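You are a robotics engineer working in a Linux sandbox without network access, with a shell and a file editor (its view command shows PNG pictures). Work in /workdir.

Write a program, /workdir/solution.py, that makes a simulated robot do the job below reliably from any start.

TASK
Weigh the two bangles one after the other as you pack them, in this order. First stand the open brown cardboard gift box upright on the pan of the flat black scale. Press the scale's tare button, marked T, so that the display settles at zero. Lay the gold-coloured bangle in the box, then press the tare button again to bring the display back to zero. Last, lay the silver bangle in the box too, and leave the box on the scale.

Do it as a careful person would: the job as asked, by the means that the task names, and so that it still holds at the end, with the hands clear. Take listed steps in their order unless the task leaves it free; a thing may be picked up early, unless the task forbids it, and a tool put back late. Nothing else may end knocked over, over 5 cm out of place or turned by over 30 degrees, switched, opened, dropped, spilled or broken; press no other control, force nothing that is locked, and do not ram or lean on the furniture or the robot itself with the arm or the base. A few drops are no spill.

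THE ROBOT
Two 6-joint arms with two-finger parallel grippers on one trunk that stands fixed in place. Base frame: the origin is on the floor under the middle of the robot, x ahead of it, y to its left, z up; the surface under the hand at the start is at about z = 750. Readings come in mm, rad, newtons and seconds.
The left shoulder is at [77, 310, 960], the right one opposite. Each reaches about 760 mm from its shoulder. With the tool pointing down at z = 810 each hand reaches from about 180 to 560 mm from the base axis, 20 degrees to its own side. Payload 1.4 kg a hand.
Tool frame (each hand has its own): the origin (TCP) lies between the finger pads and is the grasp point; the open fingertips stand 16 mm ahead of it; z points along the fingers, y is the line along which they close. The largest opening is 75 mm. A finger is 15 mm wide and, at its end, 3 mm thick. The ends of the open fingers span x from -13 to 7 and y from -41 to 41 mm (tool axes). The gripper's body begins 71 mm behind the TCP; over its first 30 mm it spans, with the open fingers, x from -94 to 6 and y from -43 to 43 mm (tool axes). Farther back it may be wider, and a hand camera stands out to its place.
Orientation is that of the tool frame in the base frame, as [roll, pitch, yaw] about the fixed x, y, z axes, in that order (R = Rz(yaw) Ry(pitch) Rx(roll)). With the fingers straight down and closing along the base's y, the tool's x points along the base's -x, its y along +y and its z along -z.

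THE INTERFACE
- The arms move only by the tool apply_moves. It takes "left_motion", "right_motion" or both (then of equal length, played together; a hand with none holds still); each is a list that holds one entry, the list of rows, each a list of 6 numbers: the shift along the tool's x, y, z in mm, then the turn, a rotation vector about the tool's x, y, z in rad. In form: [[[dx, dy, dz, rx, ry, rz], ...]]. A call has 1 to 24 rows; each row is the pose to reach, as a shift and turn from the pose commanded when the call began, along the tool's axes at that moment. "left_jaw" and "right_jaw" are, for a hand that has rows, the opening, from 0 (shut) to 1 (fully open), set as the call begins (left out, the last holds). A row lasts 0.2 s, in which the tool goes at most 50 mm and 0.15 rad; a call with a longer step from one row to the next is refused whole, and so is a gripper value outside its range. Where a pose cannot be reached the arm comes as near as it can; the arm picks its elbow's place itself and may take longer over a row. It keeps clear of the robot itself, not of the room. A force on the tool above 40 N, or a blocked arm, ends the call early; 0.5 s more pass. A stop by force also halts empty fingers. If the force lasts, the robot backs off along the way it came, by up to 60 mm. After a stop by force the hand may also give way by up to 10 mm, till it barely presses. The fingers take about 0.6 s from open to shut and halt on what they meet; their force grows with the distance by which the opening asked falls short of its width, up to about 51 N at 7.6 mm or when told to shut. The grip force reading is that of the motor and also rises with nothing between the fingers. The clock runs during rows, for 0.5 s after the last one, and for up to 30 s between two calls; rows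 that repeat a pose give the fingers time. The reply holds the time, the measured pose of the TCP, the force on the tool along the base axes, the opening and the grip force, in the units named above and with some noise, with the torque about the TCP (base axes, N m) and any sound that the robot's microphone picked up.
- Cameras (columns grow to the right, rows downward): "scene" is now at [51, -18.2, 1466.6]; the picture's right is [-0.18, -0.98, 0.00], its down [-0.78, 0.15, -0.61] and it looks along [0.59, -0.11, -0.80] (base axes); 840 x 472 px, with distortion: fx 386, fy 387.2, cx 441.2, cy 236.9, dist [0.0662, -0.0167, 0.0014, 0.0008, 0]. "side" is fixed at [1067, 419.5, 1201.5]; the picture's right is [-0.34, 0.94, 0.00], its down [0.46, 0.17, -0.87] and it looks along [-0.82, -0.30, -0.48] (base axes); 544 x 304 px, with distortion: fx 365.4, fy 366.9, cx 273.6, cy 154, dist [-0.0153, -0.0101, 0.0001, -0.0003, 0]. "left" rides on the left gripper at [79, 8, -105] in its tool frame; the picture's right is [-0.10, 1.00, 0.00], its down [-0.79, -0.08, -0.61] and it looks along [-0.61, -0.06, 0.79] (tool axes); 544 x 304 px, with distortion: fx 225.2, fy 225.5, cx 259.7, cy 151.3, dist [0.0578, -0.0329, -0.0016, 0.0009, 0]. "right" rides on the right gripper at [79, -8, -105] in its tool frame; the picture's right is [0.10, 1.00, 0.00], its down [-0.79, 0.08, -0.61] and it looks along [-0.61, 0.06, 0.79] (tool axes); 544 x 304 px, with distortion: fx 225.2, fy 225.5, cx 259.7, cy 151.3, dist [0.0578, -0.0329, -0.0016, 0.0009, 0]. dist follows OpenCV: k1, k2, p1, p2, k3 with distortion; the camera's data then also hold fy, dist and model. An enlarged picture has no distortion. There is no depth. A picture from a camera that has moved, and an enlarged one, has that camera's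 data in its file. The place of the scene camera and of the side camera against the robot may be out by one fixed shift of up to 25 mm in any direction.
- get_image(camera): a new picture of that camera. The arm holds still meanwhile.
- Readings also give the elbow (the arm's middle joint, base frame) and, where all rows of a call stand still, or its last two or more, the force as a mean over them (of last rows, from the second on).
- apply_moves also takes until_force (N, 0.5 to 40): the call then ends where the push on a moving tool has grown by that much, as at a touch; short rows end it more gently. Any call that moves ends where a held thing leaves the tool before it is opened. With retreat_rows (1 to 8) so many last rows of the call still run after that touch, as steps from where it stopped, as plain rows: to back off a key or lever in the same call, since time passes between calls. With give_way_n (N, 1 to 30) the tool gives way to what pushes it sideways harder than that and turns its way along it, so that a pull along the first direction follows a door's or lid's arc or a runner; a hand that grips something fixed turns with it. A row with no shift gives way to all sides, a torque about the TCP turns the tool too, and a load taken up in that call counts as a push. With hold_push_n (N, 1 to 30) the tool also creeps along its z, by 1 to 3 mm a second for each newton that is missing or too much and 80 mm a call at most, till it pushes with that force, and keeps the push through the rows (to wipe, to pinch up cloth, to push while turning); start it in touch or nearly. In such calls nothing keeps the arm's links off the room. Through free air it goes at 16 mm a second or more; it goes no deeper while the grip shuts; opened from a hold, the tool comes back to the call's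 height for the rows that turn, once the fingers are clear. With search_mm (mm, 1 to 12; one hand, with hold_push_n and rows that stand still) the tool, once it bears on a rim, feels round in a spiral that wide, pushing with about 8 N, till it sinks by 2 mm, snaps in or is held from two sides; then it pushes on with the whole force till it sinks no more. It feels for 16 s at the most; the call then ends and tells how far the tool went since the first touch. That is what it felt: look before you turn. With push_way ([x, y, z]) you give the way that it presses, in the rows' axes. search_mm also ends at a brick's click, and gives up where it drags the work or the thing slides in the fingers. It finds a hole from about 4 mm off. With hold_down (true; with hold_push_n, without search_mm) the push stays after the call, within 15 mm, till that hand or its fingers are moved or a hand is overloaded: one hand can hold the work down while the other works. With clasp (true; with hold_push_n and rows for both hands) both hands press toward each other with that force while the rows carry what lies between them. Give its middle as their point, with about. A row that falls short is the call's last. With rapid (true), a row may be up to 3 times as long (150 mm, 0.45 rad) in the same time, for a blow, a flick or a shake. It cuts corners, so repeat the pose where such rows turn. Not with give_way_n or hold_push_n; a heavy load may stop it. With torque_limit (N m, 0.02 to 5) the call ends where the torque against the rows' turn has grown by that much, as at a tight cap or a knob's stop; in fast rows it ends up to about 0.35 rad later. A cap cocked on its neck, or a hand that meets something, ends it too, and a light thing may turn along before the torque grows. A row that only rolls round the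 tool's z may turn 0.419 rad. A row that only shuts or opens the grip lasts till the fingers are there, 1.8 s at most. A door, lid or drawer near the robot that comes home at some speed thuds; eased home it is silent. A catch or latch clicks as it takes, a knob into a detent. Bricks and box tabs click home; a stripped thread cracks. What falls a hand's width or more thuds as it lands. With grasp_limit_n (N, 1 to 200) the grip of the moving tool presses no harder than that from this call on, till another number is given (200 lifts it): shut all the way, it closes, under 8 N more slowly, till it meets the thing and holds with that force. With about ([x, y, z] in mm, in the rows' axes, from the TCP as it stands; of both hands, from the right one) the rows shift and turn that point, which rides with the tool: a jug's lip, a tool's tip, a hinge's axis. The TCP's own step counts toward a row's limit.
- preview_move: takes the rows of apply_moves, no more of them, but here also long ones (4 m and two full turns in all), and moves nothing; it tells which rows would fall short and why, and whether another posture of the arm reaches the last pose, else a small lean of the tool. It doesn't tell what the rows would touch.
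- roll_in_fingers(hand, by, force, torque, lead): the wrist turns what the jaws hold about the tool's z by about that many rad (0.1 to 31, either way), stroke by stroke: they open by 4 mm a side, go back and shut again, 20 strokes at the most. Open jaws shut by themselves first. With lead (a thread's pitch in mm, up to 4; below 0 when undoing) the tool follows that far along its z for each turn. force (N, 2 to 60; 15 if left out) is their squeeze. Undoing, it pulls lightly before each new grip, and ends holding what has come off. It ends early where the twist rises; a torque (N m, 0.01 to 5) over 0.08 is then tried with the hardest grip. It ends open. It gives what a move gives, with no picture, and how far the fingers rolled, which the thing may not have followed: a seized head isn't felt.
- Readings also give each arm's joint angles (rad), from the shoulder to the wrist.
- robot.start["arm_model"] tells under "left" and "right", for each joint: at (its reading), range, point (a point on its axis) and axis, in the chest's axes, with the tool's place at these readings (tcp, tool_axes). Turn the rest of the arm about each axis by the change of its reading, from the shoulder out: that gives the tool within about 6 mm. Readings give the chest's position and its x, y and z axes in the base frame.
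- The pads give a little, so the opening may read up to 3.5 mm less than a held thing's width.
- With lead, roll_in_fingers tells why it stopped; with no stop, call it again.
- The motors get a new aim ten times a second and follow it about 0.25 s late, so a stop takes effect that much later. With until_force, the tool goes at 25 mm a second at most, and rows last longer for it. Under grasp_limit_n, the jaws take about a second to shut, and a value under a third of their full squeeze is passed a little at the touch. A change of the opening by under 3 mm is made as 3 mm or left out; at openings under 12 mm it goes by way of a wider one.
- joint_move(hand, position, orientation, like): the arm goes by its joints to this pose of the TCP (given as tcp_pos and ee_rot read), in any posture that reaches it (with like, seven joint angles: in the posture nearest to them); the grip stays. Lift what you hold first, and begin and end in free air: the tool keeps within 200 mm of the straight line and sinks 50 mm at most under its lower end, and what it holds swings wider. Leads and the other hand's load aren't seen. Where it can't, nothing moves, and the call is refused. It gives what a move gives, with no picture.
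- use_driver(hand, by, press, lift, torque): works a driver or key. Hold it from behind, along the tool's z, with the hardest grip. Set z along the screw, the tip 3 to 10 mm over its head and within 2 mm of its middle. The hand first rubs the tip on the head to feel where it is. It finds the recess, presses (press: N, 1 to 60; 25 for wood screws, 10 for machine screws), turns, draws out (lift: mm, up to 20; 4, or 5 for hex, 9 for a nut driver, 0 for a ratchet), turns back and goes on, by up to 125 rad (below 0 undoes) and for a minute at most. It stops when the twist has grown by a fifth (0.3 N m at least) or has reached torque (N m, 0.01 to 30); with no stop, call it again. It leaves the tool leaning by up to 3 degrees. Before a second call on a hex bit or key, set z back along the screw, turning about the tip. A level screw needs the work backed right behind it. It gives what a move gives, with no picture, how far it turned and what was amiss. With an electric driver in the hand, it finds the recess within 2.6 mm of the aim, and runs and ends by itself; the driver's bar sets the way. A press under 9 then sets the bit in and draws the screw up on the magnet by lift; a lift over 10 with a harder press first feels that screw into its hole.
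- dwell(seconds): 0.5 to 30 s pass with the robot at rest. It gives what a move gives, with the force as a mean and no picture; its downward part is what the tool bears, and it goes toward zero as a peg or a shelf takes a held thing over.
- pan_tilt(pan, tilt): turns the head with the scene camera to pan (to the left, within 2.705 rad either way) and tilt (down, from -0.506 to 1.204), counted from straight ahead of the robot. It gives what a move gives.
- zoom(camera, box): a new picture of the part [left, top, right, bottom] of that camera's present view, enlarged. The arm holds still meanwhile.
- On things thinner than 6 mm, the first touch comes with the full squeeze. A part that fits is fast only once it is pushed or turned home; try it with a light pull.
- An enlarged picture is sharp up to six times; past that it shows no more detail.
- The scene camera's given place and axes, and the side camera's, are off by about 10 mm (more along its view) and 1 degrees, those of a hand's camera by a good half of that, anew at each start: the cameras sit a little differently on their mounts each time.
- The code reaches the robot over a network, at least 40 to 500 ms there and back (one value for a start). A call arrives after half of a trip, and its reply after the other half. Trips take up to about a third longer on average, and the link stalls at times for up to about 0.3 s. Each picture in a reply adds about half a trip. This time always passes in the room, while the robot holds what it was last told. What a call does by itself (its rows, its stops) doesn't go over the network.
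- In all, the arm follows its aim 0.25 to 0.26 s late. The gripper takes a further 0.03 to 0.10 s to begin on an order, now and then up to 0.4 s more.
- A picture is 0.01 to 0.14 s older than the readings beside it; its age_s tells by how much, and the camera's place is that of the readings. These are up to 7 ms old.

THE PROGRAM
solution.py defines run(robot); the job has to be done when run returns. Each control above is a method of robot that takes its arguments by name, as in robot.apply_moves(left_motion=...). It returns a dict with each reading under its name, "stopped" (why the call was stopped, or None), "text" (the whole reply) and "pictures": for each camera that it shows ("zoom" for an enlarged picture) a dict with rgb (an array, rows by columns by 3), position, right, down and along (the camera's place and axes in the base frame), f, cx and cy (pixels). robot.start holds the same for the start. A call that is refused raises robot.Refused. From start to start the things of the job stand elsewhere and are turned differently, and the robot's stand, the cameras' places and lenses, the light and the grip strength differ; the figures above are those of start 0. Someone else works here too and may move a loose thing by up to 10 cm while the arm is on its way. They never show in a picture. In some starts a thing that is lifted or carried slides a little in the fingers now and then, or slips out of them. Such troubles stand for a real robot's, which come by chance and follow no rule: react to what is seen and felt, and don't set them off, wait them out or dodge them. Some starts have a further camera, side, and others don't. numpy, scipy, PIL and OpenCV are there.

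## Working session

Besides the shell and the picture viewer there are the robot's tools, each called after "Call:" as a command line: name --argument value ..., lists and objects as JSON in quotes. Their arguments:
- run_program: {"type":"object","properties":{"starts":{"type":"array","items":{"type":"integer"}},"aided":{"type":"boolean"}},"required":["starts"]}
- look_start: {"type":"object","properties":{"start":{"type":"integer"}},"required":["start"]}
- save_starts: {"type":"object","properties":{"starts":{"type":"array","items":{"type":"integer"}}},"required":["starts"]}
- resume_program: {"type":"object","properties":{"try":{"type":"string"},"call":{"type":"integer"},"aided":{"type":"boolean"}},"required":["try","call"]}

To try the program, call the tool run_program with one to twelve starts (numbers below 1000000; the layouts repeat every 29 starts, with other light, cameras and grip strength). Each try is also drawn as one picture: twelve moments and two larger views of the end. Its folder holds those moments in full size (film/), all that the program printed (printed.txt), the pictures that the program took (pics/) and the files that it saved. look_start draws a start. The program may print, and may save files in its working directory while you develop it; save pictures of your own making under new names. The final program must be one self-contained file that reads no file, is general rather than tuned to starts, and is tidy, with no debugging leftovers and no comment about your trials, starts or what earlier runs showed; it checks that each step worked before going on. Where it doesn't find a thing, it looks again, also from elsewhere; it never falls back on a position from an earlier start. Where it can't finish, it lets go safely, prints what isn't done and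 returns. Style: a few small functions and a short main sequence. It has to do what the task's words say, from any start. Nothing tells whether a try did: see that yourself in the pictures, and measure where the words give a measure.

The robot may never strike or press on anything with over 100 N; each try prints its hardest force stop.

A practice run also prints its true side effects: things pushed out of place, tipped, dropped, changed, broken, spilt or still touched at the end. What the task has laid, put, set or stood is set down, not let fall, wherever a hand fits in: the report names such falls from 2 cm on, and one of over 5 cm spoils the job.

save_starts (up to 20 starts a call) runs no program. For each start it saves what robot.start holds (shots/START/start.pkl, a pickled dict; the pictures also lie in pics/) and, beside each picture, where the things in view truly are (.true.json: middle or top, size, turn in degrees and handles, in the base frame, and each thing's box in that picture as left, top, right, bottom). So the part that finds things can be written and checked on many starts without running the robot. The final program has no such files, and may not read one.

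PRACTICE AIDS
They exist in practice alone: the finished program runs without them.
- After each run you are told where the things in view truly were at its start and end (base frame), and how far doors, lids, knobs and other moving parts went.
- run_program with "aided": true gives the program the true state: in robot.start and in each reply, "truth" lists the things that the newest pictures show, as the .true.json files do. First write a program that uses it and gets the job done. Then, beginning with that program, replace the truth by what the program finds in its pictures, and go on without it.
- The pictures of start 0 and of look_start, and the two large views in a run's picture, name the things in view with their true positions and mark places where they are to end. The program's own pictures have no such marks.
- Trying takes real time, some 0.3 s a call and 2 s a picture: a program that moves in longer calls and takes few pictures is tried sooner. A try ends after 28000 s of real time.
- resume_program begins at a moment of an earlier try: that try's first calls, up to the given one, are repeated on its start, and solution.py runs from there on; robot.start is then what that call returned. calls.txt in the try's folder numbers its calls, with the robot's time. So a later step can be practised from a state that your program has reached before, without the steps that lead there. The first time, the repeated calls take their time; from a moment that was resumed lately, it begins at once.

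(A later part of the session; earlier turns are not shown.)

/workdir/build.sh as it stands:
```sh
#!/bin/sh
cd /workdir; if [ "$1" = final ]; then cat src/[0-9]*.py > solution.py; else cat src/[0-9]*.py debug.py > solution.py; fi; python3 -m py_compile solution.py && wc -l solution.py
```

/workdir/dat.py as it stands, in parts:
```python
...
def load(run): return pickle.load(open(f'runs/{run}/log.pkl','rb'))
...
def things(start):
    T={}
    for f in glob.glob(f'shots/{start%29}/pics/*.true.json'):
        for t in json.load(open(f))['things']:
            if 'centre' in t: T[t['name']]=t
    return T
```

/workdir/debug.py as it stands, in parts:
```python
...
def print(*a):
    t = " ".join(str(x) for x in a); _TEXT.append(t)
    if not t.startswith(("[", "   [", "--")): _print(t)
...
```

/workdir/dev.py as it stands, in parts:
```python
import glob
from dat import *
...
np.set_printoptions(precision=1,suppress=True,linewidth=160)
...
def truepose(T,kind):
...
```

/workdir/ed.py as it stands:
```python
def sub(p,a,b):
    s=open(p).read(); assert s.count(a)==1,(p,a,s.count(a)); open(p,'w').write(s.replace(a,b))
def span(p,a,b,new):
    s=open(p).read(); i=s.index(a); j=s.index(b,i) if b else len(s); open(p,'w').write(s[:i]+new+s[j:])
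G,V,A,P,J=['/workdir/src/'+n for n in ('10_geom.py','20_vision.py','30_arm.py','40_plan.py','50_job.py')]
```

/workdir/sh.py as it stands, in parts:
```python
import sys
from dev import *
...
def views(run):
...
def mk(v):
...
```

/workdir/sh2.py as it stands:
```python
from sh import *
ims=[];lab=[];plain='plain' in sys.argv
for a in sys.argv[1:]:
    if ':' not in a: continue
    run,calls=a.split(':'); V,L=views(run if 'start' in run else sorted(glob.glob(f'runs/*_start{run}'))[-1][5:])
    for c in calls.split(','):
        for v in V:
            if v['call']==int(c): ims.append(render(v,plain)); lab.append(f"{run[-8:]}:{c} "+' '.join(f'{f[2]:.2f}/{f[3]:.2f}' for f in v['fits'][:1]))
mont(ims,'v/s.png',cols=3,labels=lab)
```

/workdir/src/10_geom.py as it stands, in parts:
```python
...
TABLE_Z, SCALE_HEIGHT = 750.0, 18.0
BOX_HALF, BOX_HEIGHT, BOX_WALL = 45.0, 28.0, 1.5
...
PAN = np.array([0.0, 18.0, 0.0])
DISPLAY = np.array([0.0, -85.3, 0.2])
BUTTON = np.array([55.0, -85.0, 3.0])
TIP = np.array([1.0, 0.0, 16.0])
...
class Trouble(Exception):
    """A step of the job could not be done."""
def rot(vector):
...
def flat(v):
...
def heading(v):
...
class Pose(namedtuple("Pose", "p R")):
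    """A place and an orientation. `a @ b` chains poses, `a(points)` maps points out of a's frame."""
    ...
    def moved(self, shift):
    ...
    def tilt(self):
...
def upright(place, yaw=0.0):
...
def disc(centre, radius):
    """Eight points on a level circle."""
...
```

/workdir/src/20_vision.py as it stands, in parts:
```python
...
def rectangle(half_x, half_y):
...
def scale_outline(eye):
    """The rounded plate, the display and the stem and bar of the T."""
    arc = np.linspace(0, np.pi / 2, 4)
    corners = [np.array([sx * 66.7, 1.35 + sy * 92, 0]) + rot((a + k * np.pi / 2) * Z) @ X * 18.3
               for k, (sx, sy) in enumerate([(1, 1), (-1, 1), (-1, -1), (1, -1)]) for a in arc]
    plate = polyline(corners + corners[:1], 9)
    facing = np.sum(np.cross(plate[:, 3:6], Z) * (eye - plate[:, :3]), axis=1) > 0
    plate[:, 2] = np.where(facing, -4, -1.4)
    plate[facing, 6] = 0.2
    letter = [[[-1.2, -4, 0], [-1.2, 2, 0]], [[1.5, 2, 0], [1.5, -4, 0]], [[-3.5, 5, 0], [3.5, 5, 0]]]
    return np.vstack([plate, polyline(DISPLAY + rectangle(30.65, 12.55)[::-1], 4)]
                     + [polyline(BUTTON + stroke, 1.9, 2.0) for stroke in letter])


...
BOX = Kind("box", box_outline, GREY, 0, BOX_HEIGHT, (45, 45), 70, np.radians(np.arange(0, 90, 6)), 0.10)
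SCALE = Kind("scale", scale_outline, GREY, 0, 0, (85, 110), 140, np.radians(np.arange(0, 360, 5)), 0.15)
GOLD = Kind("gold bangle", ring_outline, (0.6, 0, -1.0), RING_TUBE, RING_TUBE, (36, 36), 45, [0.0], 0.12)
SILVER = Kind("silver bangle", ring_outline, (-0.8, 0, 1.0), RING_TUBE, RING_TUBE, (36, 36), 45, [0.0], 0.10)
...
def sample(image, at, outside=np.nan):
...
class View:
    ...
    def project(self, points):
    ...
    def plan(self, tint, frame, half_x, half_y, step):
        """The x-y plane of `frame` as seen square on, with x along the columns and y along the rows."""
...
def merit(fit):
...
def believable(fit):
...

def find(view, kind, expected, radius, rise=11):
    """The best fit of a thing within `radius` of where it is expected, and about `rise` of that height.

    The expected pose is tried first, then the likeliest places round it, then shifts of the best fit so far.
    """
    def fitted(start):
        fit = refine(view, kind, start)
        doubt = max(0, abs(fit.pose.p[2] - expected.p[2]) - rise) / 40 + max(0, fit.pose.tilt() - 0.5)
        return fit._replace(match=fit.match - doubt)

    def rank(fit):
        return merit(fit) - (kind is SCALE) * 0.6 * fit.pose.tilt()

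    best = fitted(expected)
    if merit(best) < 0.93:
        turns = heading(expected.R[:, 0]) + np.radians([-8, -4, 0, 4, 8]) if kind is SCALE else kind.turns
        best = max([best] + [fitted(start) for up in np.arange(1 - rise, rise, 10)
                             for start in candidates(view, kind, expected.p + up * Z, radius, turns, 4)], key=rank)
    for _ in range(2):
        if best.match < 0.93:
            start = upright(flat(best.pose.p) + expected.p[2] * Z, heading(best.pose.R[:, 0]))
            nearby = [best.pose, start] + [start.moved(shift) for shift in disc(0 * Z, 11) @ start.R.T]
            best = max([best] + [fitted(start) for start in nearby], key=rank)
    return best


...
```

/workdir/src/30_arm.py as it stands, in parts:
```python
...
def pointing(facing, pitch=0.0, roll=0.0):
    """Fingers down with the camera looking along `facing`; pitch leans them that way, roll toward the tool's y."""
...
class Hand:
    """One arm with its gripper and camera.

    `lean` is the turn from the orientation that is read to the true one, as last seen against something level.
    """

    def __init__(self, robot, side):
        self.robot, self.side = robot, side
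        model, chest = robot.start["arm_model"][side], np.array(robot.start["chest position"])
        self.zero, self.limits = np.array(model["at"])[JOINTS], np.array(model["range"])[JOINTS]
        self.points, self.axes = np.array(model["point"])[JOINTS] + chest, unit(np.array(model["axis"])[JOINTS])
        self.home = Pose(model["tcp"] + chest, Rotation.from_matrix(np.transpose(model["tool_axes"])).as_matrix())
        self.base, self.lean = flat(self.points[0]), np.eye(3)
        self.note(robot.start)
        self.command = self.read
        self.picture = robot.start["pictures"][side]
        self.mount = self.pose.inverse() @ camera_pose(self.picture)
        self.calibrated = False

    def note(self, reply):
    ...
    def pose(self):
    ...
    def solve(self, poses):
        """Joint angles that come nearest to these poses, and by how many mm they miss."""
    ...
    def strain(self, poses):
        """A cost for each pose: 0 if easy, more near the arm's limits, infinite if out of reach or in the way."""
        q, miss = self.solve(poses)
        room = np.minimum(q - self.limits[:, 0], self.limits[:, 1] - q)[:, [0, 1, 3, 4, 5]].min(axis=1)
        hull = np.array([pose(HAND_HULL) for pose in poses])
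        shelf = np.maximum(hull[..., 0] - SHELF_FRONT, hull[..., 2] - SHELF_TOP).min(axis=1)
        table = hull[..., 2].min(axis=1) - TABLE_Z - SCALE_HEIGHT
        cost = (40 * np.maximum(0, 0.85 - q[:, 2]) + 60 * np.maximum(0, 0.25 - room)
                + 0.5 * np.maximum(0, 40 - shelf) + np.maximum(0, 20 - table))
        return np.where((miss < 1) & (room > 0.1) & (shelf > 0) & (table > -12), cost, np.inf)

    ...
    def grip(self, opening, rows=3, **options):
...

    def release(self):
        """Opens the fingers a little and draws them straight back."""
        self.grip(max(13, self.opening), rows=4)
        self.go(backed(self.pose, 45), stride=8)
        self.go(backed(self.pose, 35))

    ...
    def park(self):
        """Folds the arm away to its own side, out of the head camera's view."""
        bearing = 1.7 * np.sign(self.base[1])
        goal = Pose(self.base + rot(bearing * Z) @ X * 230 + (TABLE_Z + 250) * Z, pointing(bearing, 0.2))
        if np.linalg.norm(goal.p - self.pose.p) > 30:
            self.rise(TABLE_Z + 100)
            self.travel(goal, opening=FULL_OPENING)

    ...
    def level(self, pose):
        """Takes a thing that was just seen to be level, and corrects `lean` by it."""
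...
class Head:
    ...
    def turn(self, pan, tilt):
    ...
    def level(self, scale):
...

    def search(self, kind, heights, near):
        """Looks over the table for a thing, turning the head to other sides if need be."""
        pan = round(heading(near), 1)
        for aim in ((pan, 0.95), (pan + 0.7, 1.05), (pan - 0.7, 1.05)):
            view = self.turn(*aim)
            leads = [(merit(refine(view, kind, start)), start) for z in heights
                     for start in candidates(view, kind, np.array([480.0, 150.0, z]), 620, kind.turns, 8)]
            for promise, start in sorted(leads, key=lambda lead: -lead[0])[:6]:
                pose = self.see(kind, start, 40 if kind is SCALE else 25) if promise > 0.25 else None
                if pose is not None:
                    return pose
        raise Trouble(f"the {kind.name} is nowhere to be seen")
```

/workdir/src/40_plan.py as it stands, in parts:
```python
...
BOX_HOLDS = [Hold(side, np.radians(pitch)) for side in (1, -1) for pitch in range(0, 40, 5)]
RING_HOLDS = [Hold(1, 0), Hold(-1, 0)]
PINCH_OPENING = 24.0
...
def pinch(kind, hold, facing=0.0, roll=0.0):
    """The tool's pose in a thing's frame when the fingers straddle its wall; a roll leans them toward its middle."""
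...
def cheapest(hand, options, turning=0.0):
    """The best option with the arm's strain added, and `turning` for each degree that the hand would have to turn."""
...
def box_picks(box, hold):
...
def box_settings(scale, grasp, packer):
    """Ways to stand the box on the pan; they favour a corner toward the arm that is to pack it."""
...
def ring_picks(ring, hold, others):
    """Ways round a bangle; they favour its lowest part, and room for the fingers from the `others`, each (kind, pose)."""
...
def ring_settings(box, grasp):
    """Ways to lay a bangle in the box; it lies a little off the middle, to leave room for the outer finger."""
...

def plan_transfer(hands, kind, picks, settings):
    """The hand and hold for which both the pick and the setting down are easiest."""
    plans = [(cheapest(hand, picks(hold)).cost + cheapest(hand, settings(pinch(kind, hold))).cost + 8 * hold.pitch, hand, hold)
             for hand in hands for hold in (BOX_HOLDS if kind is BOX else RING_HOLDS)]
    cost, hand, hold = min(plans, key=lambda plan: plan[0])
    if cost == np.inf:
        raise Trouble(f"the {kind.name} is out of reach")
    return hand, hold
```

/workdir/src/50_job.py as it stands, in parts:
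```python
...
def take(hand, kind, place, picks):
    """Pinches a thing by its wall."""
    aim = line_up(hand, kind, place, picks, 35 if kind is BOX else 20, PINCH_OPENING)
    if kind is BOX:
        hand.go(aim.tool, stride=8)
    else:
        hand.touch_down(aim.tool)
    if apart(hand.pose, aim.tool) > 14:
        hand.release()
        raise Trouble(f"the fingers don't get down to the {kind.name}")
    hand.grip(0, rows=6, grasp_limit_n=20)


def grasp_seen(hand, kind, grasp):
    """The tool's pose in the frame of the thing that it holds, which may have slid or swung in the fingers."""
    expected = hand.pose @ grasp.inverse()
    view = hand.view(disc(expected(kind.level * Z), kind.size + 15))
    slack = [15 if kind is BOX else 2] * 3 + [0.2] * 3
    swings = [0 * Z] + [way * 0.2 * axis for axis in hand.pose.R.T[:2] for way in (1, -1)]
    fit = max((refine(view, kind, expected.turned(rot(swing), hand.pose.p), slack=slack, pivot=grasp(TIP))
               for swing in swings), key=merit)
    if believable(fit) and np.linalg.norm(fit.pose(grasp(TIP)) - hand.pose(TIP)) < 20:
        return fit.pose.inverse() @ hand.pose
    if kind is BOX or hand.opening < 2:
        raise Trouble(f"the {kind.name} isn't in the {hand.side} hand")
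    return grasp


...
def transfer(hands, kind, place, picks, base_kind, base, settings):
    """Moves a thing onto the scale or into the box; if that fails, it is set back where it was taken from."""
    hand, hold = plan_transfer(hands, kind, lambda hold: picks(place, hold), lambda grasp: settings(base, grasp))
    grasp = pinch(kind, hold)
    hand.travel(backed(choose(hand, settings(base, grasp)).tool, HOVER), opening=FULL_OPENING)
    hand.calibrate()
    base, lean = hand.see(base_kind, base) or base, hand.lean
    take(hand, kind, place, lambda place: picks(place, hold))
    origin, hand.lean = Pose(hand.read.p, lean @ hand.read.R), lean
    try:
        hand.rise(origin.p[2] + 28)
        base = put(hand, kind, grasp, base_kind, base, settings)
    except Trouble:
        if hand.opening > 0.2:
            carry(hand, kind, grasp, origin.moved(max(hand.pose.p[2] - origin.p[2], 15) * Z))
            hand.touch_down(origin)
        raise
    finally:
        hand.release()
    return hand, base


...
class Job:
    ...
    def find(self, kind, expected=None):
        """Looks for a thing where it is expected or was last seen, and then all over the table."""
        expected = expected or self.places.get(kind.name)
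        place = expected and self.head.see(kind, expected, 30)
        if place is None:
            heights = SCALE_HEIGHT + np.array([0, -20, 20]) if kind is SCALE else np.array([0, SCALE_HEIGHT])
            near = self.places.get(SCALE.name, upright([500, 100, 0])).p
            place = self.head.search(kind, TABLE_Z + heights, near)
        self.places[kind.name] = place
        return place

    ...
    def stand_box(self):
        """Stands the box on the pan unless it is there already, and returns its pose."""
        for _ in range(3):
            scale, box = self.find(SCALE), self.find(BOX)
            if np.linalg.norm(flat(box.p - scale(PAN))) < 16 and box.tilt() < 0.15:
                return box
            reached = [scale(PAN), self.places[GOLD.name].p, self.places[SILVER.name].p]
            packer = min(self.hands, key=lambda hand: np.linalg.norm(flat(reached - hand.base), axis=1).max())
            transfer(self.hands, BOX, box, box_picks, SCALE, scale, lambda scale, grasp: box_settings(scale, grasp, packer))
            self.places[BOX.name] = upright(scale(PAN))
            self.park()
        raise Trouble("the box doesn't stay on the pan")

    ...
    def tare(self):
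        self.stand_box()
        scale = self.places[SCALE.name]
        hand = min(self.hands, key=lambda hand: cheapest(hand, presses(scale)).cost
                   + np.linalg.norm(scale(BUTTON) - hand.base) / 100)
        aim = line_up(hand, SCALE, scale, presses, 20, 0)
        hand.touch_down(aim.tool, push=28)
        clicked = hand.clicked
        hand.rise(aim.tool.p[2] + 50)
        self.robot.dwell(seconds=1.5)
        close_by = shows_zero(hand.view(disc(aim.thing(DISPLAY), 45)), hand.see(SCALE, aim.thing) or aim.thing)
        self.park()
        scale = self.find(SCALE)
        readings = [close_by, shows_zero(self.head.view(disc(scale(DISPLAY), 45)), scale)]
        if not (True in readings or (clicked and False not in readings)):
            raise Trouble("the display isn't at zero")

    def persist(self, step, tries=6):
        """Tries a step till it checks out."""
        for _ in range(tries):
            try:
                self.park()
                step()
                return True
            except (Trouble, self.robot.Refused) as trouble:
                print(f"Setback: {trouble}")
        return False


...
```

```bash
cd /workdir && python3 sh2.py 136:6,7,9,10,17,18,21,33,47 && cp v/s.png v/a.png; python3 sh2.py 141:24,28,54,157,161,167 && cp v/s.png v/b.png; python3 - <<'EOF'
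from sh import *
V,L=views('012_start141')
for n,name,r in L:
    if 152<=n<=170 and name=='apply_moves' or 25<=n<=41 and name=='apply_moves': print(n,r['left_tcp_pos'],'F',r['left_force'],'q',r['left_joint angles'],'elbow',r['left_elbow'],r['left_width'],[l for l in r['text'].split('\n') if not l.startswith(('left_','right_','chest','head','clock'))])
EOF
```

```text
25 [703.2, 250.9, 771.0] F [-10.2, 0.0, 1.8] q [0.009, 1.218, 0.0, 0.927, 0.367, 1.574, 1.449] elbow [327.9, 298.0, 1051.0] 24.2 ["left joints allow a turn about the tool's z of: [0.873, -0.524]"]
26 [704.0, 251.1, 769.4] F [-4.3, -0.3, 1.1] q [0.009, 1.229, 0.0, 0.913, 0.37, 1.573, 1.447] elbow [329.0, 297.9, 1049.0] 0.6 ["left joints allow a turn about the tool's z of: [1.047, -0.524]"]
27 [704.7, 250.5, 799.3] F [8.4, 0.1, -2.7] q [0.01, 1.171, 0.0, 0.909, 0.422, 1.574, 1.449] elbow [323.0, 296.9, 1063.1] 0.6 ["left joints allow a turn about the tool's z of: [0.873, -0.524]"]
29 [703.9, 252.7, 800.8] F [2.0, 1.0, 0.2] q [0.005, 1.173, 0.0, 0.894, 0.445, 1.569, 1.443] elbow [323.1, 297.9, 1062.0] 0.6 ["left joints allow a turn about the tool's z of: [0.873, -0.524]"]
30 [700.8, 249.8, 770.2] F [3.8, 0.6, 1.2] q [0.012, 1.22, 0.0, 0.918, 0.386, 1.578, 1.447] elbow [328.2, 297.0, 1050.9] 0.6 ["left joints allow a turn about the tool's z of: [1.047, -0.524]"]
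31 [704.2, 251.1, 770.4] F [-3.4, -0.2, 2.6] q [0.009, 1.229, 0.0, 0.906, 0.377, 1.571, 1.443] elbow [328.9, 298.0, 1048.0] 0.6 ["left joints allow a turn about the tool's z of: [0.873, -0.524]"]
32 [705.9, 249.7, 768.7] F [4.9, 0.7, 1.3] q [0.01, 1.236, 0.0, 0.906, 0.363, 1.573, 1.45] elbow [329.2, 297.0, 1047.0] 0.6 ["left joints allow a turn about the tool's z of: [1.047, -0.524]"]
33 [706.9, 251.0, 767.6] F [-7.1, 0.7, 5.4] q [0.007, 1.237, 0.0, 0.911, 0.349, 1.566, 1.449] elbow [328.8, 297.8, 1046.1] 0.6 ["left joints allow a turn about the tool's z of: [1.047, -0.524]"]
34 [708.3, 248.4, 767.3] F [-8.6, 0.3, 5.6] q [0.01, 1.241, 0.0, 0.913, 0.337, 1.564, 1.449] elbow [329.9, 297.0, 1045.9] 0.6 ["left joints allow a turn about the tool's z of: [1.047, -0.524]"]
35 [710.7, 250.6, 766.4] F [-1.1, -1.0, 2.6] q [0.005, 1.246, 0.0, 0.909, 0.321, 1.555, 1.45] elbow [330.1, 299.1, 1044.1] 0.6 ["left joints allow a turn about the tool's z of: [1.047, -0.524]"]
36 [711.0, 249.8, 766.4] F [-2.0, 0.2, 3.2] q [0.007, 1.248, 0.0, 0.909, 0.319, 1.555, 1.449] elbow [329.9, 298.2, 1043.9] 12.6 ["left joints allow a turn about the tool's z of: [1.047, -0.524]"]
37 [682.9, 249.7, 802.9] F [11.9, 0.0, -2.5] q [0.005, 1.04, 0.0, 1.175, 0.26, 1.55, 1.447] elbow [308.1, 299.0, 1094.2] 12.7 ["left joints allow a turn about the tool's z of: [3.491, -0.524]"]
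38 [660.8, 250.3, 832.5] F [12.1, -1.8, -1.9] q [0.003, 0.895, 0.0, 1.33, 0.246, 1.55, 1.447] elbow [286.0, 299.1, 1125.1] 12.7 ["left joints allow a turn about the tool's z of: [3.491, -0.524]"]
39 [659.8, 249.7, 849.2] F [-1.0, 0.5, -2.7] q [0.005, 0.867, 0.0, 1.306, 0.307, 1.55, 1.447] elbow [280.9, 299.0, 1130.9] 12.7 ["left joints allow a turn about the tool's z of: [3.491, -0.524]"]
40 [146.8, 603.5, 969.7] F [0.7, 3.7, 0.8] q [-1.339, 0.031, 0.0, 1.831, 0.963, 1.564, 0.311] elbow [67.1, 327.0, 1223.9] 75.0 ["left joints allow a turn about the tool's z of: [2.443, -1.745]", 'heard: thud']
41 [29.8, 525.8, 1001.5] F [-0.2, 0.4, -0.2] q [-1.707, -0.201, 0.0, 1.906, 1.216, 1.564, -0.005] elbow [64.2, 267.8, 1219.1] 75.0 ["left joints allow a turn about the tool's z of: [2.094, -2.269]"]
152 [468.4, 69.2, 872.7] F [-6.1, 3.7, 0.3] q [0.426, 0.841, 0.0, 1.058, 1.227, 1.583, 1.475] elbow [257.9, 209.9, 1136.0] 74.8 ["left joints allow a turn about the tool's z of: [3.665, -0.524]"]
154 [344.1, -139.2, 845.4] F [4.6, -5.5, 0.8] q [0.916, 1.157, 0.0, 0.576, 1.415, 1.578, 1.791] elbow [219.1, 91.9, 1066.1] 23.9 ["left joints allow a turn about the tool's z of: [0.175, -0.175]"]
156 [355.1, -149.0, 786.9] F [-8.3, 9.1, 0.9] q [0.911, 1.26, 0.0, 0.606, 1.264, 1.574, 1.782] elbow [226.0, 85.8, 1041.2] 23.9 ["left joints allow a turn about the tool's z of: [0.175, -0.175]"]
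158 [359.6, -151.0, 787.1] F [3.4, -5.6, -1.9] q [0.909, 1.351, 0.0, 0.419, 1.367, 1.585, 1.782] elbow [231.0, 80.9, 1017.9] 23.9 ["left joints allow a turn about the tool's z of: [0.0, -0.175]"]
160 [360.3, -151.0, 792.0] F [-3.7, 3.0, 0.6] q [0.906, 1.337, 0.0, 0.429, 1.365, 1.576, 1.782] elbow [230.9, 81.9, 1021.0] 23.9 ["left joints allow a turn about the tool's z of: [0.0, -0.175]"]
162 [358.8, -152.5, 784.7] F [-2.2, 2.7, -0.5] q [0.908, 1.304, 0.0, 0.527, 1.292, 1.573, 1.775] elbow [228.9, 82.9, 1030.0] 23.9 ["left joints allow a turn about the tool's z of: [0.0, -0.175]"]
163 [359.5, -151.8, 779.4] F [7.8, -10.7, -1.1] q [0.906, 1.292, 0.0, 0.571, 1.257, 1.571, 1.78] elbow [229.0, 84.8, 1033.0] 23.9 ["left joints allow a turn about the tool's z of: [0.175, -0.175]"]
164 [361.9, -153.4, 781.1] F [6.1, -8.5, -0.8] q [0.906, 1.293, 0.0, 0.56, 1.255, 1.578, 1.777] elbow [229.0, 83.8, 1032.1] 23.9 ["left joints allow a turn about the tool's z of: [0.175, -0.175]"]
165 [362.3, -154.5, 787.7] F [-5.6, 6.9, -0.1] q [0.908, 1.3, 0.0, 0.52, 1.285, 1.578, 1.777] elbow [229.0, 83.9, 1030.1] 0.0 ["left joints allow a turn about the tool's z of: [0.0, -0.175]"]
166 [359.7, -149.0, 812.2] F [-5.8, 7.3, 0.2] q [0.904, 1.288, 0.0, 0.449, 1.388, 1.578, 1.775] elbow [229.0, 85.2, 1034.0] 0.0 ["left joints allow a turn about the tool's z of: [0.0, -0.175]"]
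168 [361.6, -152.1, 826.0] F [-2.6, 1.4, 0.3] q [0.906, 1.318, 0.0, 0.333, 1.456, 1.578, 1.775] elbow [230.0, 83.1, 1026.2] 13.0 ["left joints allow a turn about the tool's z of: [0.0, -0.175]"]
169 [353.5, -138.7, 876.1] F [-2.1, 2.1, -1.5] q [0.902, 1.164, 0.0, 0.438, 1.506, 1.578, 1.773] elbow [223.1, 94.0, 1063.9] 13.0 ["left joints allow a turn about the tool's z of: [0.0, -0.175]"]
170 [342.4, -123.2, 914.2] F [4.3, -6.3, -0.8] q [0.901, 1.023, 0.0, 0.56, 1.529, 1.578, 1.772] elbow [213.2, 108.1, 1097.0] 13.0 ["left joints allow a turn about the tool's z of: [0.0, -0.175]"]
```

View /workdir/v/a.png

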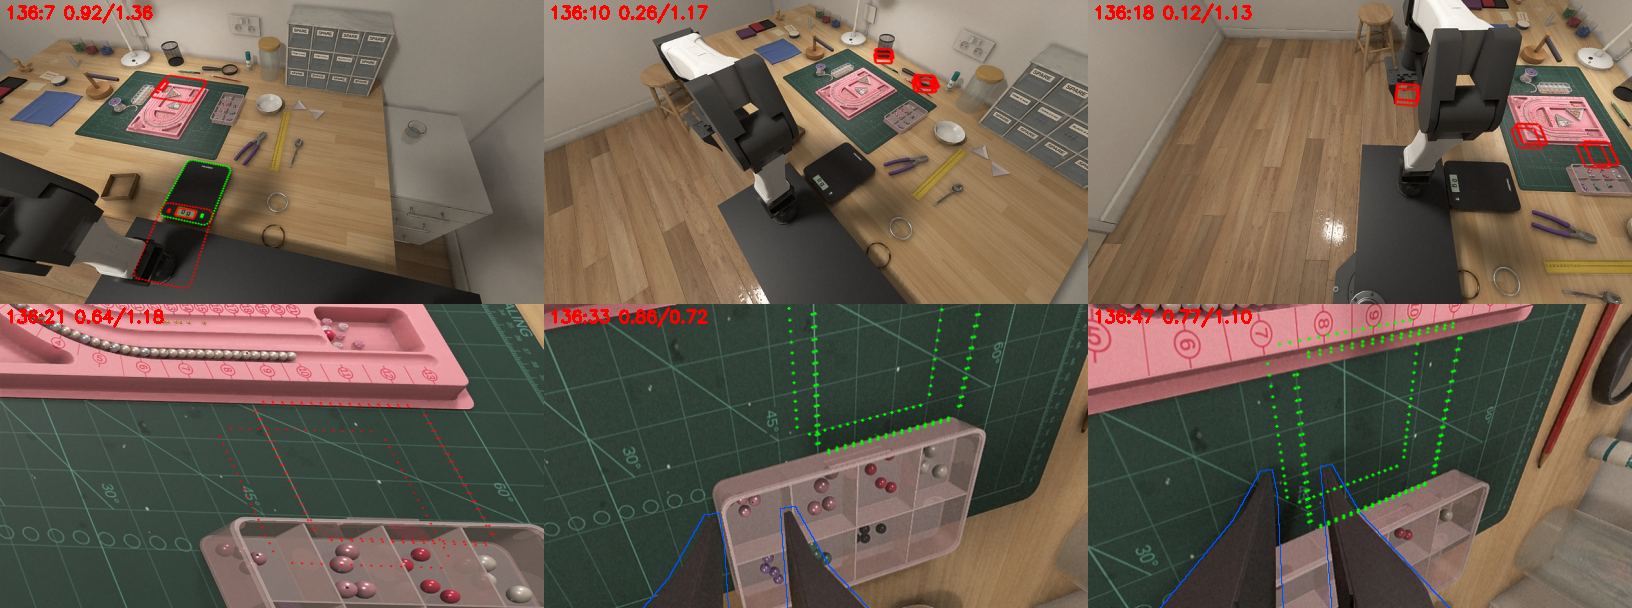

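View /workdir/v/b.png

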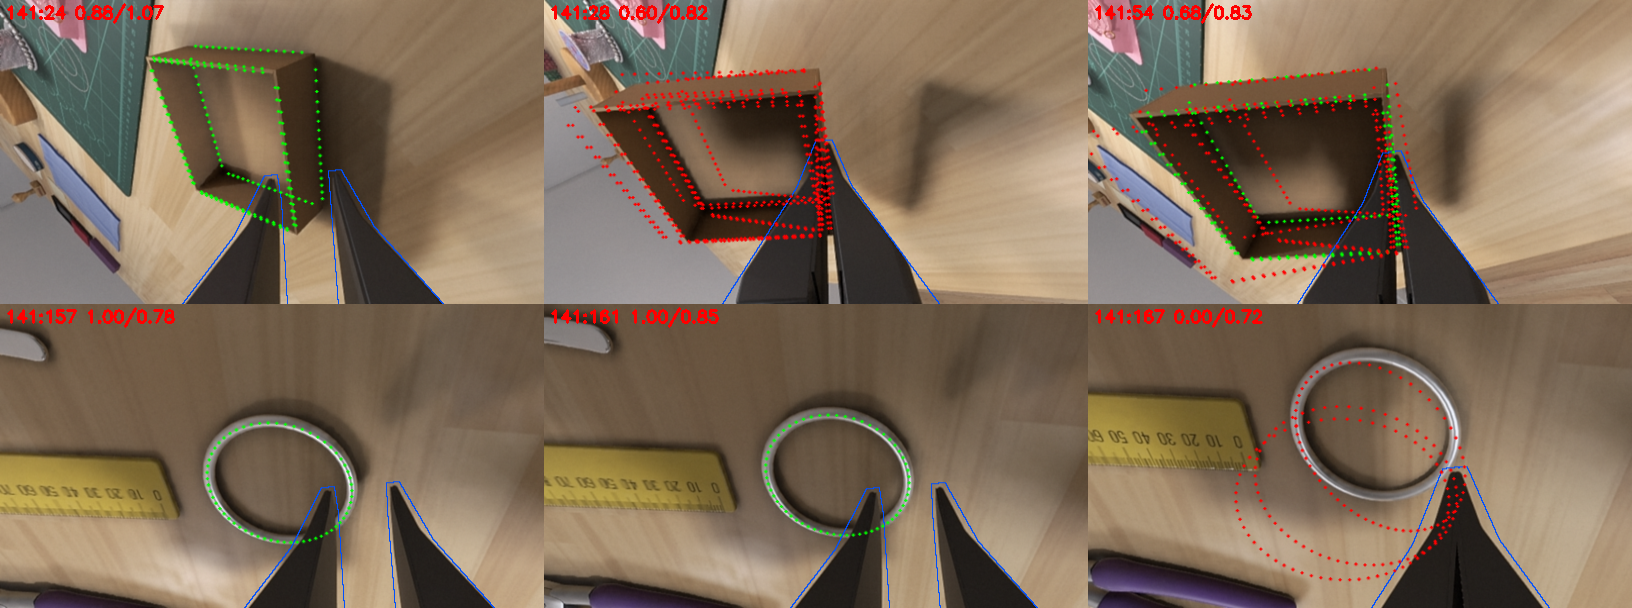

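```bash
cd /workdir && for s in 118 120 123 124; do echo == $s; grep -E "^--|on pan|Setback|find (box|scale|gold|silver).*" runs/012_start$s/debug.txt | awk '/find/{split($0,a,"d\\["); split(a[2],b,"\\]"); n=split(b[1],c," "); if (sqrt(c[1]^2+c[2]^2)>24) print; next} {print}' | cut -c1-150; done
cat > t26.py <<'EOF'
from sh import *
import os
R=[]
for run in sorted(os.listdir('runs')):
    if run<'010': continue
    V,L=views(run); C=[]
    for v in V:
        if not v['fits'] or v['fits'][0][0]!='box' or v['fits'][0][2]<.62 or len(v['fits'])>2: continue
        view=mk(v); p=Pose(*v['fits'][0][1])
        pts=p(np.vstack([disc(BOX_HEIGHT*Z,r) for r in (12,25,36)]))
        c=sample(view.logs,view.project(pts)[None])[0]; c=c[np.isfinite(c[:,0])]
        if len(c): C.append(np.median(-np.diff(c,axis=1),axis=0))
    C=np.array(C); print(run,len(C),'r/g',(np.percentile(C[:,0],[0,50,100])*100).round(),'g/b',(np.percentile(C[:,1],[0,50,100])*100).round())
EOF
python3 t26.py
```

```text
== 118
-- transfer box
-- take box
-- put box
   [] on pan [13.4 -7.   5.8]
   [] on pan [13.4 -6.9  5.6]
   [] on pan [13.3 -6.8  5.4]
-- transfer gold bangle
-- take gold bangle
-- put gold bangle
-- transfer box
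-- take box
-- put box
   [] on pan [ 7.  -4.3  5.6]
   [] on pan [ 7.1 -4.4  5.6]
-- transfer silver bangle
-- take silver bangle
-- put silver bangle
   [] on pan [ 5.3 -3.9  5.5]
== 120
-- transfer box
-- take box
-- put box
   [] on pan [ 7.6 -7.   6. ]
   [] on pan [ 7.4 -6.8  5.6]
   [] on pan [ 8.2 -7.4  6.8]
-- transfer gold bangle
-- take gold bangle
-- put gold bangle
   [] on pan [ 8.1 -8.7  6.8]
   [] on pan [ 8.  -8.7  6.7]
-- transfer silver bangle
-- take silver bangle
-- put silver bangle
-- transfer box
-- take box
-- put box
   [] on pan [ 3.4 -3.1  5.5]
== 123
-- transfer box
   [19] find scale m0.91 s0.99 p[463.3 -53.6 772.5] d[  5.1 -28.9   4.5] yaw-137 tilt2.0 cpu1.2
-- take box
-- put box
   [] on pan [3.7 7.6 4.7]
   [] on pan [4.1 7.3 5.6]
   [50] find scale m0.97 s1.26 p[463.6 -54.2 762.2] d[  5.9 -29.4  -5.8] yaw-137 tilt2.5 cpu0.5
   [] on pan [3.8 7.5 5.1]
-- transfer gold bangle
-- take gold bangle
   [73] find gold bangle m0.97 s1.00 p[ 238.  -241.4  748.1] d[  9.1 -24.3  -6.2] yaw-0 tilt0.8 cpu0.3
-- put gold bangle
   [] on pan [5.7 8.  5. ]
   [104] find scale m0.97 s1.24 p[466.5 -52.2 764.7] d[  7.6 -27.6  -3.3] yaw-137 tilt1.1 cpu0.5
   [] on pan [5.8 7.9 5.4]
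-- transfer silver bangle
-- take silver bangle
   [127] find silver bangle m1.00 s0.92 p[ 351.4 -125.7  749.7] d[ 12.4 -20.7  -5. ] yaw0 tilt1.1 cpu0.3
-- put silver bangle
   [] on pan [7.1 8.3 5.5]
== 124
-- transfer box
-- take box
   [23] find box m0.36 s1.16 p[585.9 101.4 744.4] d[-34.9 -41.6   0.6] yaw47 tilt2.4 cpu1.5
   [25] find box m0.88 s1.06 p[691.9  89.  745.3] d[ 71.1 -53.9   1.4] yaw3 tilt0.1 cpu1.3
-- put box
   [] on pan [ 9.9 -4.1  5.7]
   [] on pan [ 9.7 -4.   5.4]
   [] on pan [ 9.9 -4.1  5.7]
-- transfer gold bangle
-- take gold bangle
-- put gold bangle
   [] on pan [10.8 -5.4  5.5]
   [] on pan [10.7 -5.5  5.6]
-- transfer silver bangle
-- take silver bangle
-- put silver bangle
   [] on pan [11.4 -5.9  5.6]
010_start40 23 r/g [27. 29. 35.] g/b [34. 35. 45.]
010_start49 15 r/g [28. 29. 30.] g/b [30. 31. 32.]
010_start52 30 r/g [20. 22. 38.] g/b [24. 26. 47.]
010_start53 21 r/g [24. 27. 38.] g/b [32. 34. 52.]
010_start63 47 r/g [20. 24. 33.] g/b [25. 31. 43.]
010_start67 21 r/g [26. 28. 44.] g/b [30. 31. 54.]
011_start41 23 r/g [20. 24. 35.] g/b [ 3. 36. 46.]
011_start42 18 r/g [22. 25. 34.] g/b [28. 30. 43.]
011_start43 19 r/g [21. 23. 29.] g/b [29. 31. 36.]
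011_start44 19 r/g [21. 22. 30.] g/b [28. 30. 41.]
011_start45 18 r/g [26. 28. 33.] g/b [30. 34. 39.]
011_start46 21 r/g [21. 24. 37.] g/b [28. 33. 46.]
011_start47 19 r/g [27. 27. 36.] g/b [34. 35. 44.]
011_start48 24 r/g [22. 26. 37.] g/b [30. 34. 44.]
011_start61 24 r/g [25. 27. 34.] g/b [28. 31. 38.]
011_start78 11 r/g [25. 33. 33.] g/b [33. 37. 38.]
011_start81 19 r/g [26. 31. 32.] g/b [32. 35. 36.]
011_start92 20 r/g [27. 28. 35.] g/b [35. 37. 47.]
012_start116 18 r/g [27. 32. 47.] g/b [31. 33. 51.]
012_start117 18 r/g [25. 26. 33.] g/b [29. 31. 37.]
012_start118 21 r/g [22. 23. 35.] g/b [27. 29. 42.]
012_start120 22 r/g [23. 28. 30.] g/b [31. 34. 39.]
012_start122 18 r/g [24. 29. 30.] g/b [27. 31. 32.]
012_start123 18 r/g [16. 18. 24.] g/b [25. 27. 32.]
012_start124 20 r/g [26. 28. 37.] g/b [30. 33. 41.]
012_start126 18 r/g [25. 29. 31.] g/b [31. 33. 40.]
012_start136 50 r/g [-26. -23.  18.] g/b [ 4. 14. 15.]
012_start137 19 r/g [26. 28. 32.] g/b [29. 30. 36.]
012_start138 19 r/g [26. 26. 27.] g/b [30. 32. 33.]
012_start141 28 r/g [20. 23. 27.] g/b [24. 30. 32.]
```

```bash
cd /workdir && python3 - <<'EOF'
from ed import *
sub(V,"np.array([sx * 66.7, 1.35 + sy * 92, 0]) + rot((a + k * np.pi / 2) * Z) @ X * 18.3","np.array([sx * 66.5, 1.3 + sy * 91.7, 0]) + rot((a + k * np.pi / 2) * Z) @ X * 18.1")
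sub(V,"rectangle(30.65, 12.55)","rectangle(30.5, 12.5)")
sub(G,"[0.0, -85.3, 0.2]","[0.0, -85.0, 0.2]")
sub(V,'''def find(view, kind''','''def looks_brown(view, box):
    """Whether what shows through the box's opening has the colour of cardboard."""
    points = box(np.vstack([disc(BOX_HEIGHT * Z, radius) for radius in (12, 25, 36)]))
    logs = sample(view.logs, view.project(points)[None])[0]
    logs = logs[np.isfinite(logs[:, 0])]
    return len(logs) > 0 and np.median(-np.diff(logs), axis=0).min() > 0.09


def find(view, kind''')
sub(V,'''        return fit._replace(match=fit.match - doubt)''','''        return fit._replace(match=fit.match - doubt - (kind is BOX and not looks_brown(view, fit.pose)))''')
sub(A,'''    def search(self, kind, heights, near):
        """Looks over the table for a thing, turning the head to other sides if need be."""
        pan = round(heading(near), 1)
        for aim in ((pan, 0.95), (pan + 0.7, 1.05), (pan - 0.7, 1.05)):''','''    def search(self, kind, heights):
        """Looks over the table for a thing, turning the head to other sides if need be."""
        for aim in ((0.2, 0.95), (0.8, 1.05), (-0.5, 1.05)):''')
sub(J,'''            near = self.places.get(SCALE.name, upright([500, 100, 0])).p
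            place = self.head.search(kind, TABLE_Z + heights, near)''','''            place = self.head.search(kind, TABLE_Z + heights)''')
sub(A,"@ X * 230 + (TABLE_Z + 250)","@ X * 380 + (TABLE_Z + 250)")
sub(A,'''    def release(self):
        """Opens the fingers a little and draws them straight back."""
        self.grip(max(13, self.opening), rows=4)''','''    def release(self, opening):
        """Opens the fingers and draws them straight back."""
        self.grip(max(opening, self.opening), rows=5)''')
sub(J,'''        hand.release()
        raise''','''        hand.release(PINCH_OPENING)
        raise''')
sub(J,'''        hand.release()
    return''','''        hand.release(PINCH_OPENING if kind is BOX else 13)
    return''')
sub(J,"if believable(fit) and np.linalg.norm(fit.pose(grasp(TIP))","if merit(fit) > (0.45 if kind is BOX else 0.6) and np.linalg.norm(fit.pose(grasp(TIP))")
sub(A,"cost = (40 * np.maximum(0, 0.85 - q[:, 2]) +","cost = (np.interp(q[:, 2], [0.45, 0.7, 0.85], [40, 6, 0]) +")
sub(J,"< 16 and box.tilt()","< 20 and box.tilt()")
EOF
cat > t27.py <<'EOF'
from dev import *
class Rb: pass
rb=Rb(); rb.start=pickle.load(open('shots/20/start.pkl','rb')); h=Hand(rb,'left')
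for r in (230,330,380):
    q=h.solve([Pose(h.base+rot(1.7*Z)@X*r+1000*Z,pointing(1.7,.2))]); print(r,np.round(q[0],2).tolist(),q[1])
rng=np.random.default_rng(0); part=int(sys.argv[1])
for s in range(part,29,2):
    rb=Rb(); rb.start=pickle.load(open(f'shots/{s}/start.pkl','rb')); T=things(s)
    H=[Hand(rb,'left'),Hand(rb,'right')]
    sc,box,g,sv=[truepose(T,k) for k in (SCALE,BOX,GOLD,SILVER)]; out={}
    for e in ([0,0,0],[-25,12,0],[-25,-12,0],[20,20,0],[20,-20,0]):
        packer=min(H,key=lambda h:max(np.linalg.norm(flat(p+e-h.base)) for p in (sc(PAN),g.p,sv.p)))
        h,hold=plan_transfer(H,BOX,lambda ho:box_picks(box.moved(e),ho),lambda gr:box_settings(sc.moved(e),gr,packer))
        a=cheapest(h,box_picks(box,hold)); b=cheapest(h,box_settings(sc,pinch(BOX,hold),packer))
        q=lambda h,o: h.solve([o.tool])[0][0,2]*(o.cost<np.inf)
        out.setdefault('b',[]).append((h.side[0],q(h,a),q(h,b)))
        for n,r,ot in (('g',g,sv),('s',sv,g)):
            h,hold=plan_transfer(H,GOLD,lambda ho:ring_picks(r.moved(e),ho,[(SCALE,sc.moved(e)),(GOLD,ot.moved(e))]),lambda gr:ring_settings(b[2].moved(e),gr))
            c=cheapest(h,ring_picks(r,hold,[(SCALE,sc),(GOLD,ot)])); d=cheapest(h,ring_settings(b[2],pinch(GOLD,hold)))
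            out.setdefault(n,[]).append((h.side[0],q(h,c),q(h,d)))
    print(s,*[f"{n} {''.join(x[0] for x in o)} pick {min(x[1] for x in o):.2f} set {min(x[2] for x in o):.2f} |" for n,o in out.items()],flush=True)
EOF
sed -i '1a import sys' t27.py; export OMP_NUM_THREADS=1; (python3 t27.py 0 > o0.txt & python3 t27.py 1 > o1.txt; wait); head -3 o0.txt; tail -qn +4 o0.txt o1.txt | sort -n
```

```text
230 [[-1.7, -0.17, 1.89, 1.23, 1.57, -0.0]] [0.]
330 [[-1.7, 0.21, 1.5, 1.23, 1.57, -0.0]] [0.]
380 [[-1.7, 0.42, 1.22, 1.3, 1.57, -0.0]] [0.]
0 b lllll pick 0.74 set 0.85 | g rrrrr pick 1.60 set 0.94 | s rrrrr pick 1.76 set 0.94 |
1 b lllll pick 0.86 set 0.89 | g lllll pick 1.30 set 0.74 | s llllr pick 0.85 set 0.85 |
2 b lllll pick 0.92 set 0.87 | g lllll pick 1.00 set 0.84 | s rrrrr pick 1.75 set 0.83 |
3 b lllll pick 0.72 set 0.83 | g rrrrr pick 2.11 set 0.94 | s rrrrr pick 1.55 set 0.94 |
4 b lllll pick 0.82 set 0.88 | g lllll pick 1.31 set 0.86 | s rrrrr pick 1.89 set 0.82 |
5 b lllll pick 0.98 set 0.77 | g rrrrr pick 2.00 set 0.91 | s rrrrr pick 1.30 set 0.91 |
6 b lllll pick 0.86 set 0.86 | g rlrlr pick 1.24 set 0.77 | s rrrrr pick 2.11 set 0.92 |
7 b lllll pick 0.71 set 0.90 | g rrrrr pick 2.45 set 0.95 | s rlrlr pick 1.25 set 0.82 |
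8 b lllll pick 0.92 set 0.80 | g rrrrr pick 1.98 set 0.89 | s rrrrr pick 1.98 set 0.89 |
9 b lllll pick 0.83 set 0.80 | g rrrrr pick 1.86 set 0.89 | s rrrrr pick 1.46 set 0.89 |
10 b lllll pick 0.87 set 1.32 | g lllll pick 1.16 set 1.20 | s rrrrr pick 2.24 set 1.12 |
11 b lllll pick 1.12 set 0.90 | g rrrrr pick 2.28 set 0.92 | s rrrrr pick 2.24 set 0.92 |
12 b lllll pick 0.85 set 1.23 | g rrrrr pick 2.43 set 0.95 | s rrrlr pick 0.88 set 0.81 |
13 b lllll pick 0.91 set 0.79 | g llllr pick 0.92 set 0.84 | s rrrrr pick 2.02 set 1.03 |
14 b lllll pick 0.83 set 0.82 | g lllll pick 1.49 set 0.86 | s llrll pick 0.78 set 0.91 |
15 b lllll pick 0.84 set 0.93 | g lllll pick 1.18 set 0.86 | s rrrrr pick 1.52 set 0.82 |
16 b lllll pick 0.87 set 0.92 | g lllll pick 1.17 set 1.16 | s llrlr pick 0.89 set 0.85 |
17 b lllll pick 0.90 set 0.82 | g lllll pick 1.59 set 0.86 | s rrrrr pick 1.89 set 0.82 |
18 b lllll pick 0.77 set 0.88 | g lllll pick 0.91 set 0.86 | s rrrrr pick 1.51 set 0.83 |
19 b lllll pick 0.86 set 0.93 | g lllll pick 0.91 set 0.86 | s rrrrr pick 1.09 set 0.82 |
20 b lllll pick 1.48 set 2.13 | g lllll pick 2.03 set 2.31 | s lllll pick 1.68 set 2.10 |
21 b lllll pick 0.82 set 1.11 | g llllr pick 0.89 set 0.84 | s rrrrr pick 1.71 set 1.03 |
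22 b lllll pick 0.82 set 1.55 | g lllll pick 1.47 set 1.57 | s lllll pick 1.61 set 1.57 |
23 b lllll pick 0.76 set 0.84 | g rlrrr pick 1.04 set 0.91 | s rrrrr pick 1.49 set 0.94 |
24 b lllll pick 0.83 set 0.80 | g rrrrr pick 2.31 set 0.89 | s rrrrr pick 1.48 set 0.89 |
25 b lllll pick 0.86 set 0.89 | g lllll pick 1.34 set 1.01 | s rlrlr pick 0.70 set 0.79 |
26 b lllll pick 0.95 set 0.90 | g rrrrr pick 2.31 set 0.92 | s rrrrr pick 1.76 set 0.92 |
27 b lllll pick 0.67 set 0.87 | g rrrrr pick 2.19 set 1.05 | s rllll pick 0.91 set 0.75 |
28 b lllll pick 0.88 set 0.93 | g lllll pick 1.30 set 0.86 | s rrrrr pick 1.52 set 0.82 |
```

```bash
cd /workdir && python3 - <<'EOF'
from ed import *
sub(A,'''    `lean` is the turn from the orientation that is read to the true one, as last seen against something level.
''','''    `lean` is the turn from the orientation that is read to the true one, as last seen against something level.
    `misses` lists the ways in which it has failed at the present step, so that others get their turn.
''')
sub(A,"self.calibrated = False\n","self.calibrated, self.misses = False, []\n")
span(P,"def plan_transfer",None,'''def plan_transfer(hands, kind, picks, settings):
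    """The hand and hold for which both the pick and the setting down are easiest."""
    plans = [(cheapest(hand, picks(hold)).cost + cheapest(hand, settings(pinch(kind, hold))).cost + 8 * hold.pitch
              + 6 * len(hand.misses) + 5 * hand.misses.count(hold), hand, hold)
             for hand in hands for hold in (BOX_HOLDS if kind is BOX else RING_HOLDS)]
    cost, hand, hold = min(plans, key=lambda plan: plan[0])
    if cost == np.inf:
        raise Trouble(f"the {kind.name} is out of reach")
    return hand, hold


''')
sub(J,'''    grasp = pinch(kind, hold)
    hand.travel''','''    grasp = pinch(kind, hold)
    hand.misses.append(hold)
    hand.travel''')
sub(J,'''else 13)
    return hand, base''','''else 13)
    hand.misses.pop()
    return hand, base''')
sub(J,'''                   + np.linalg.norm(scale(BUTTON) - hand.base) / 100)
''','''                   + np.linalg.norm(scale(BUTTON) - hand.base) / 100 + 3 * len(hand.misses))
        hand.misses.append("press")
''')
sub(J,'''        """Tries a step till it checks out."""
''','''        """Tries a step till it checks out."""
        for hand in self.hands:
            hand.misses.clear()
''')
EOF
./build.sh
```

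```text
1098 solution.py
```

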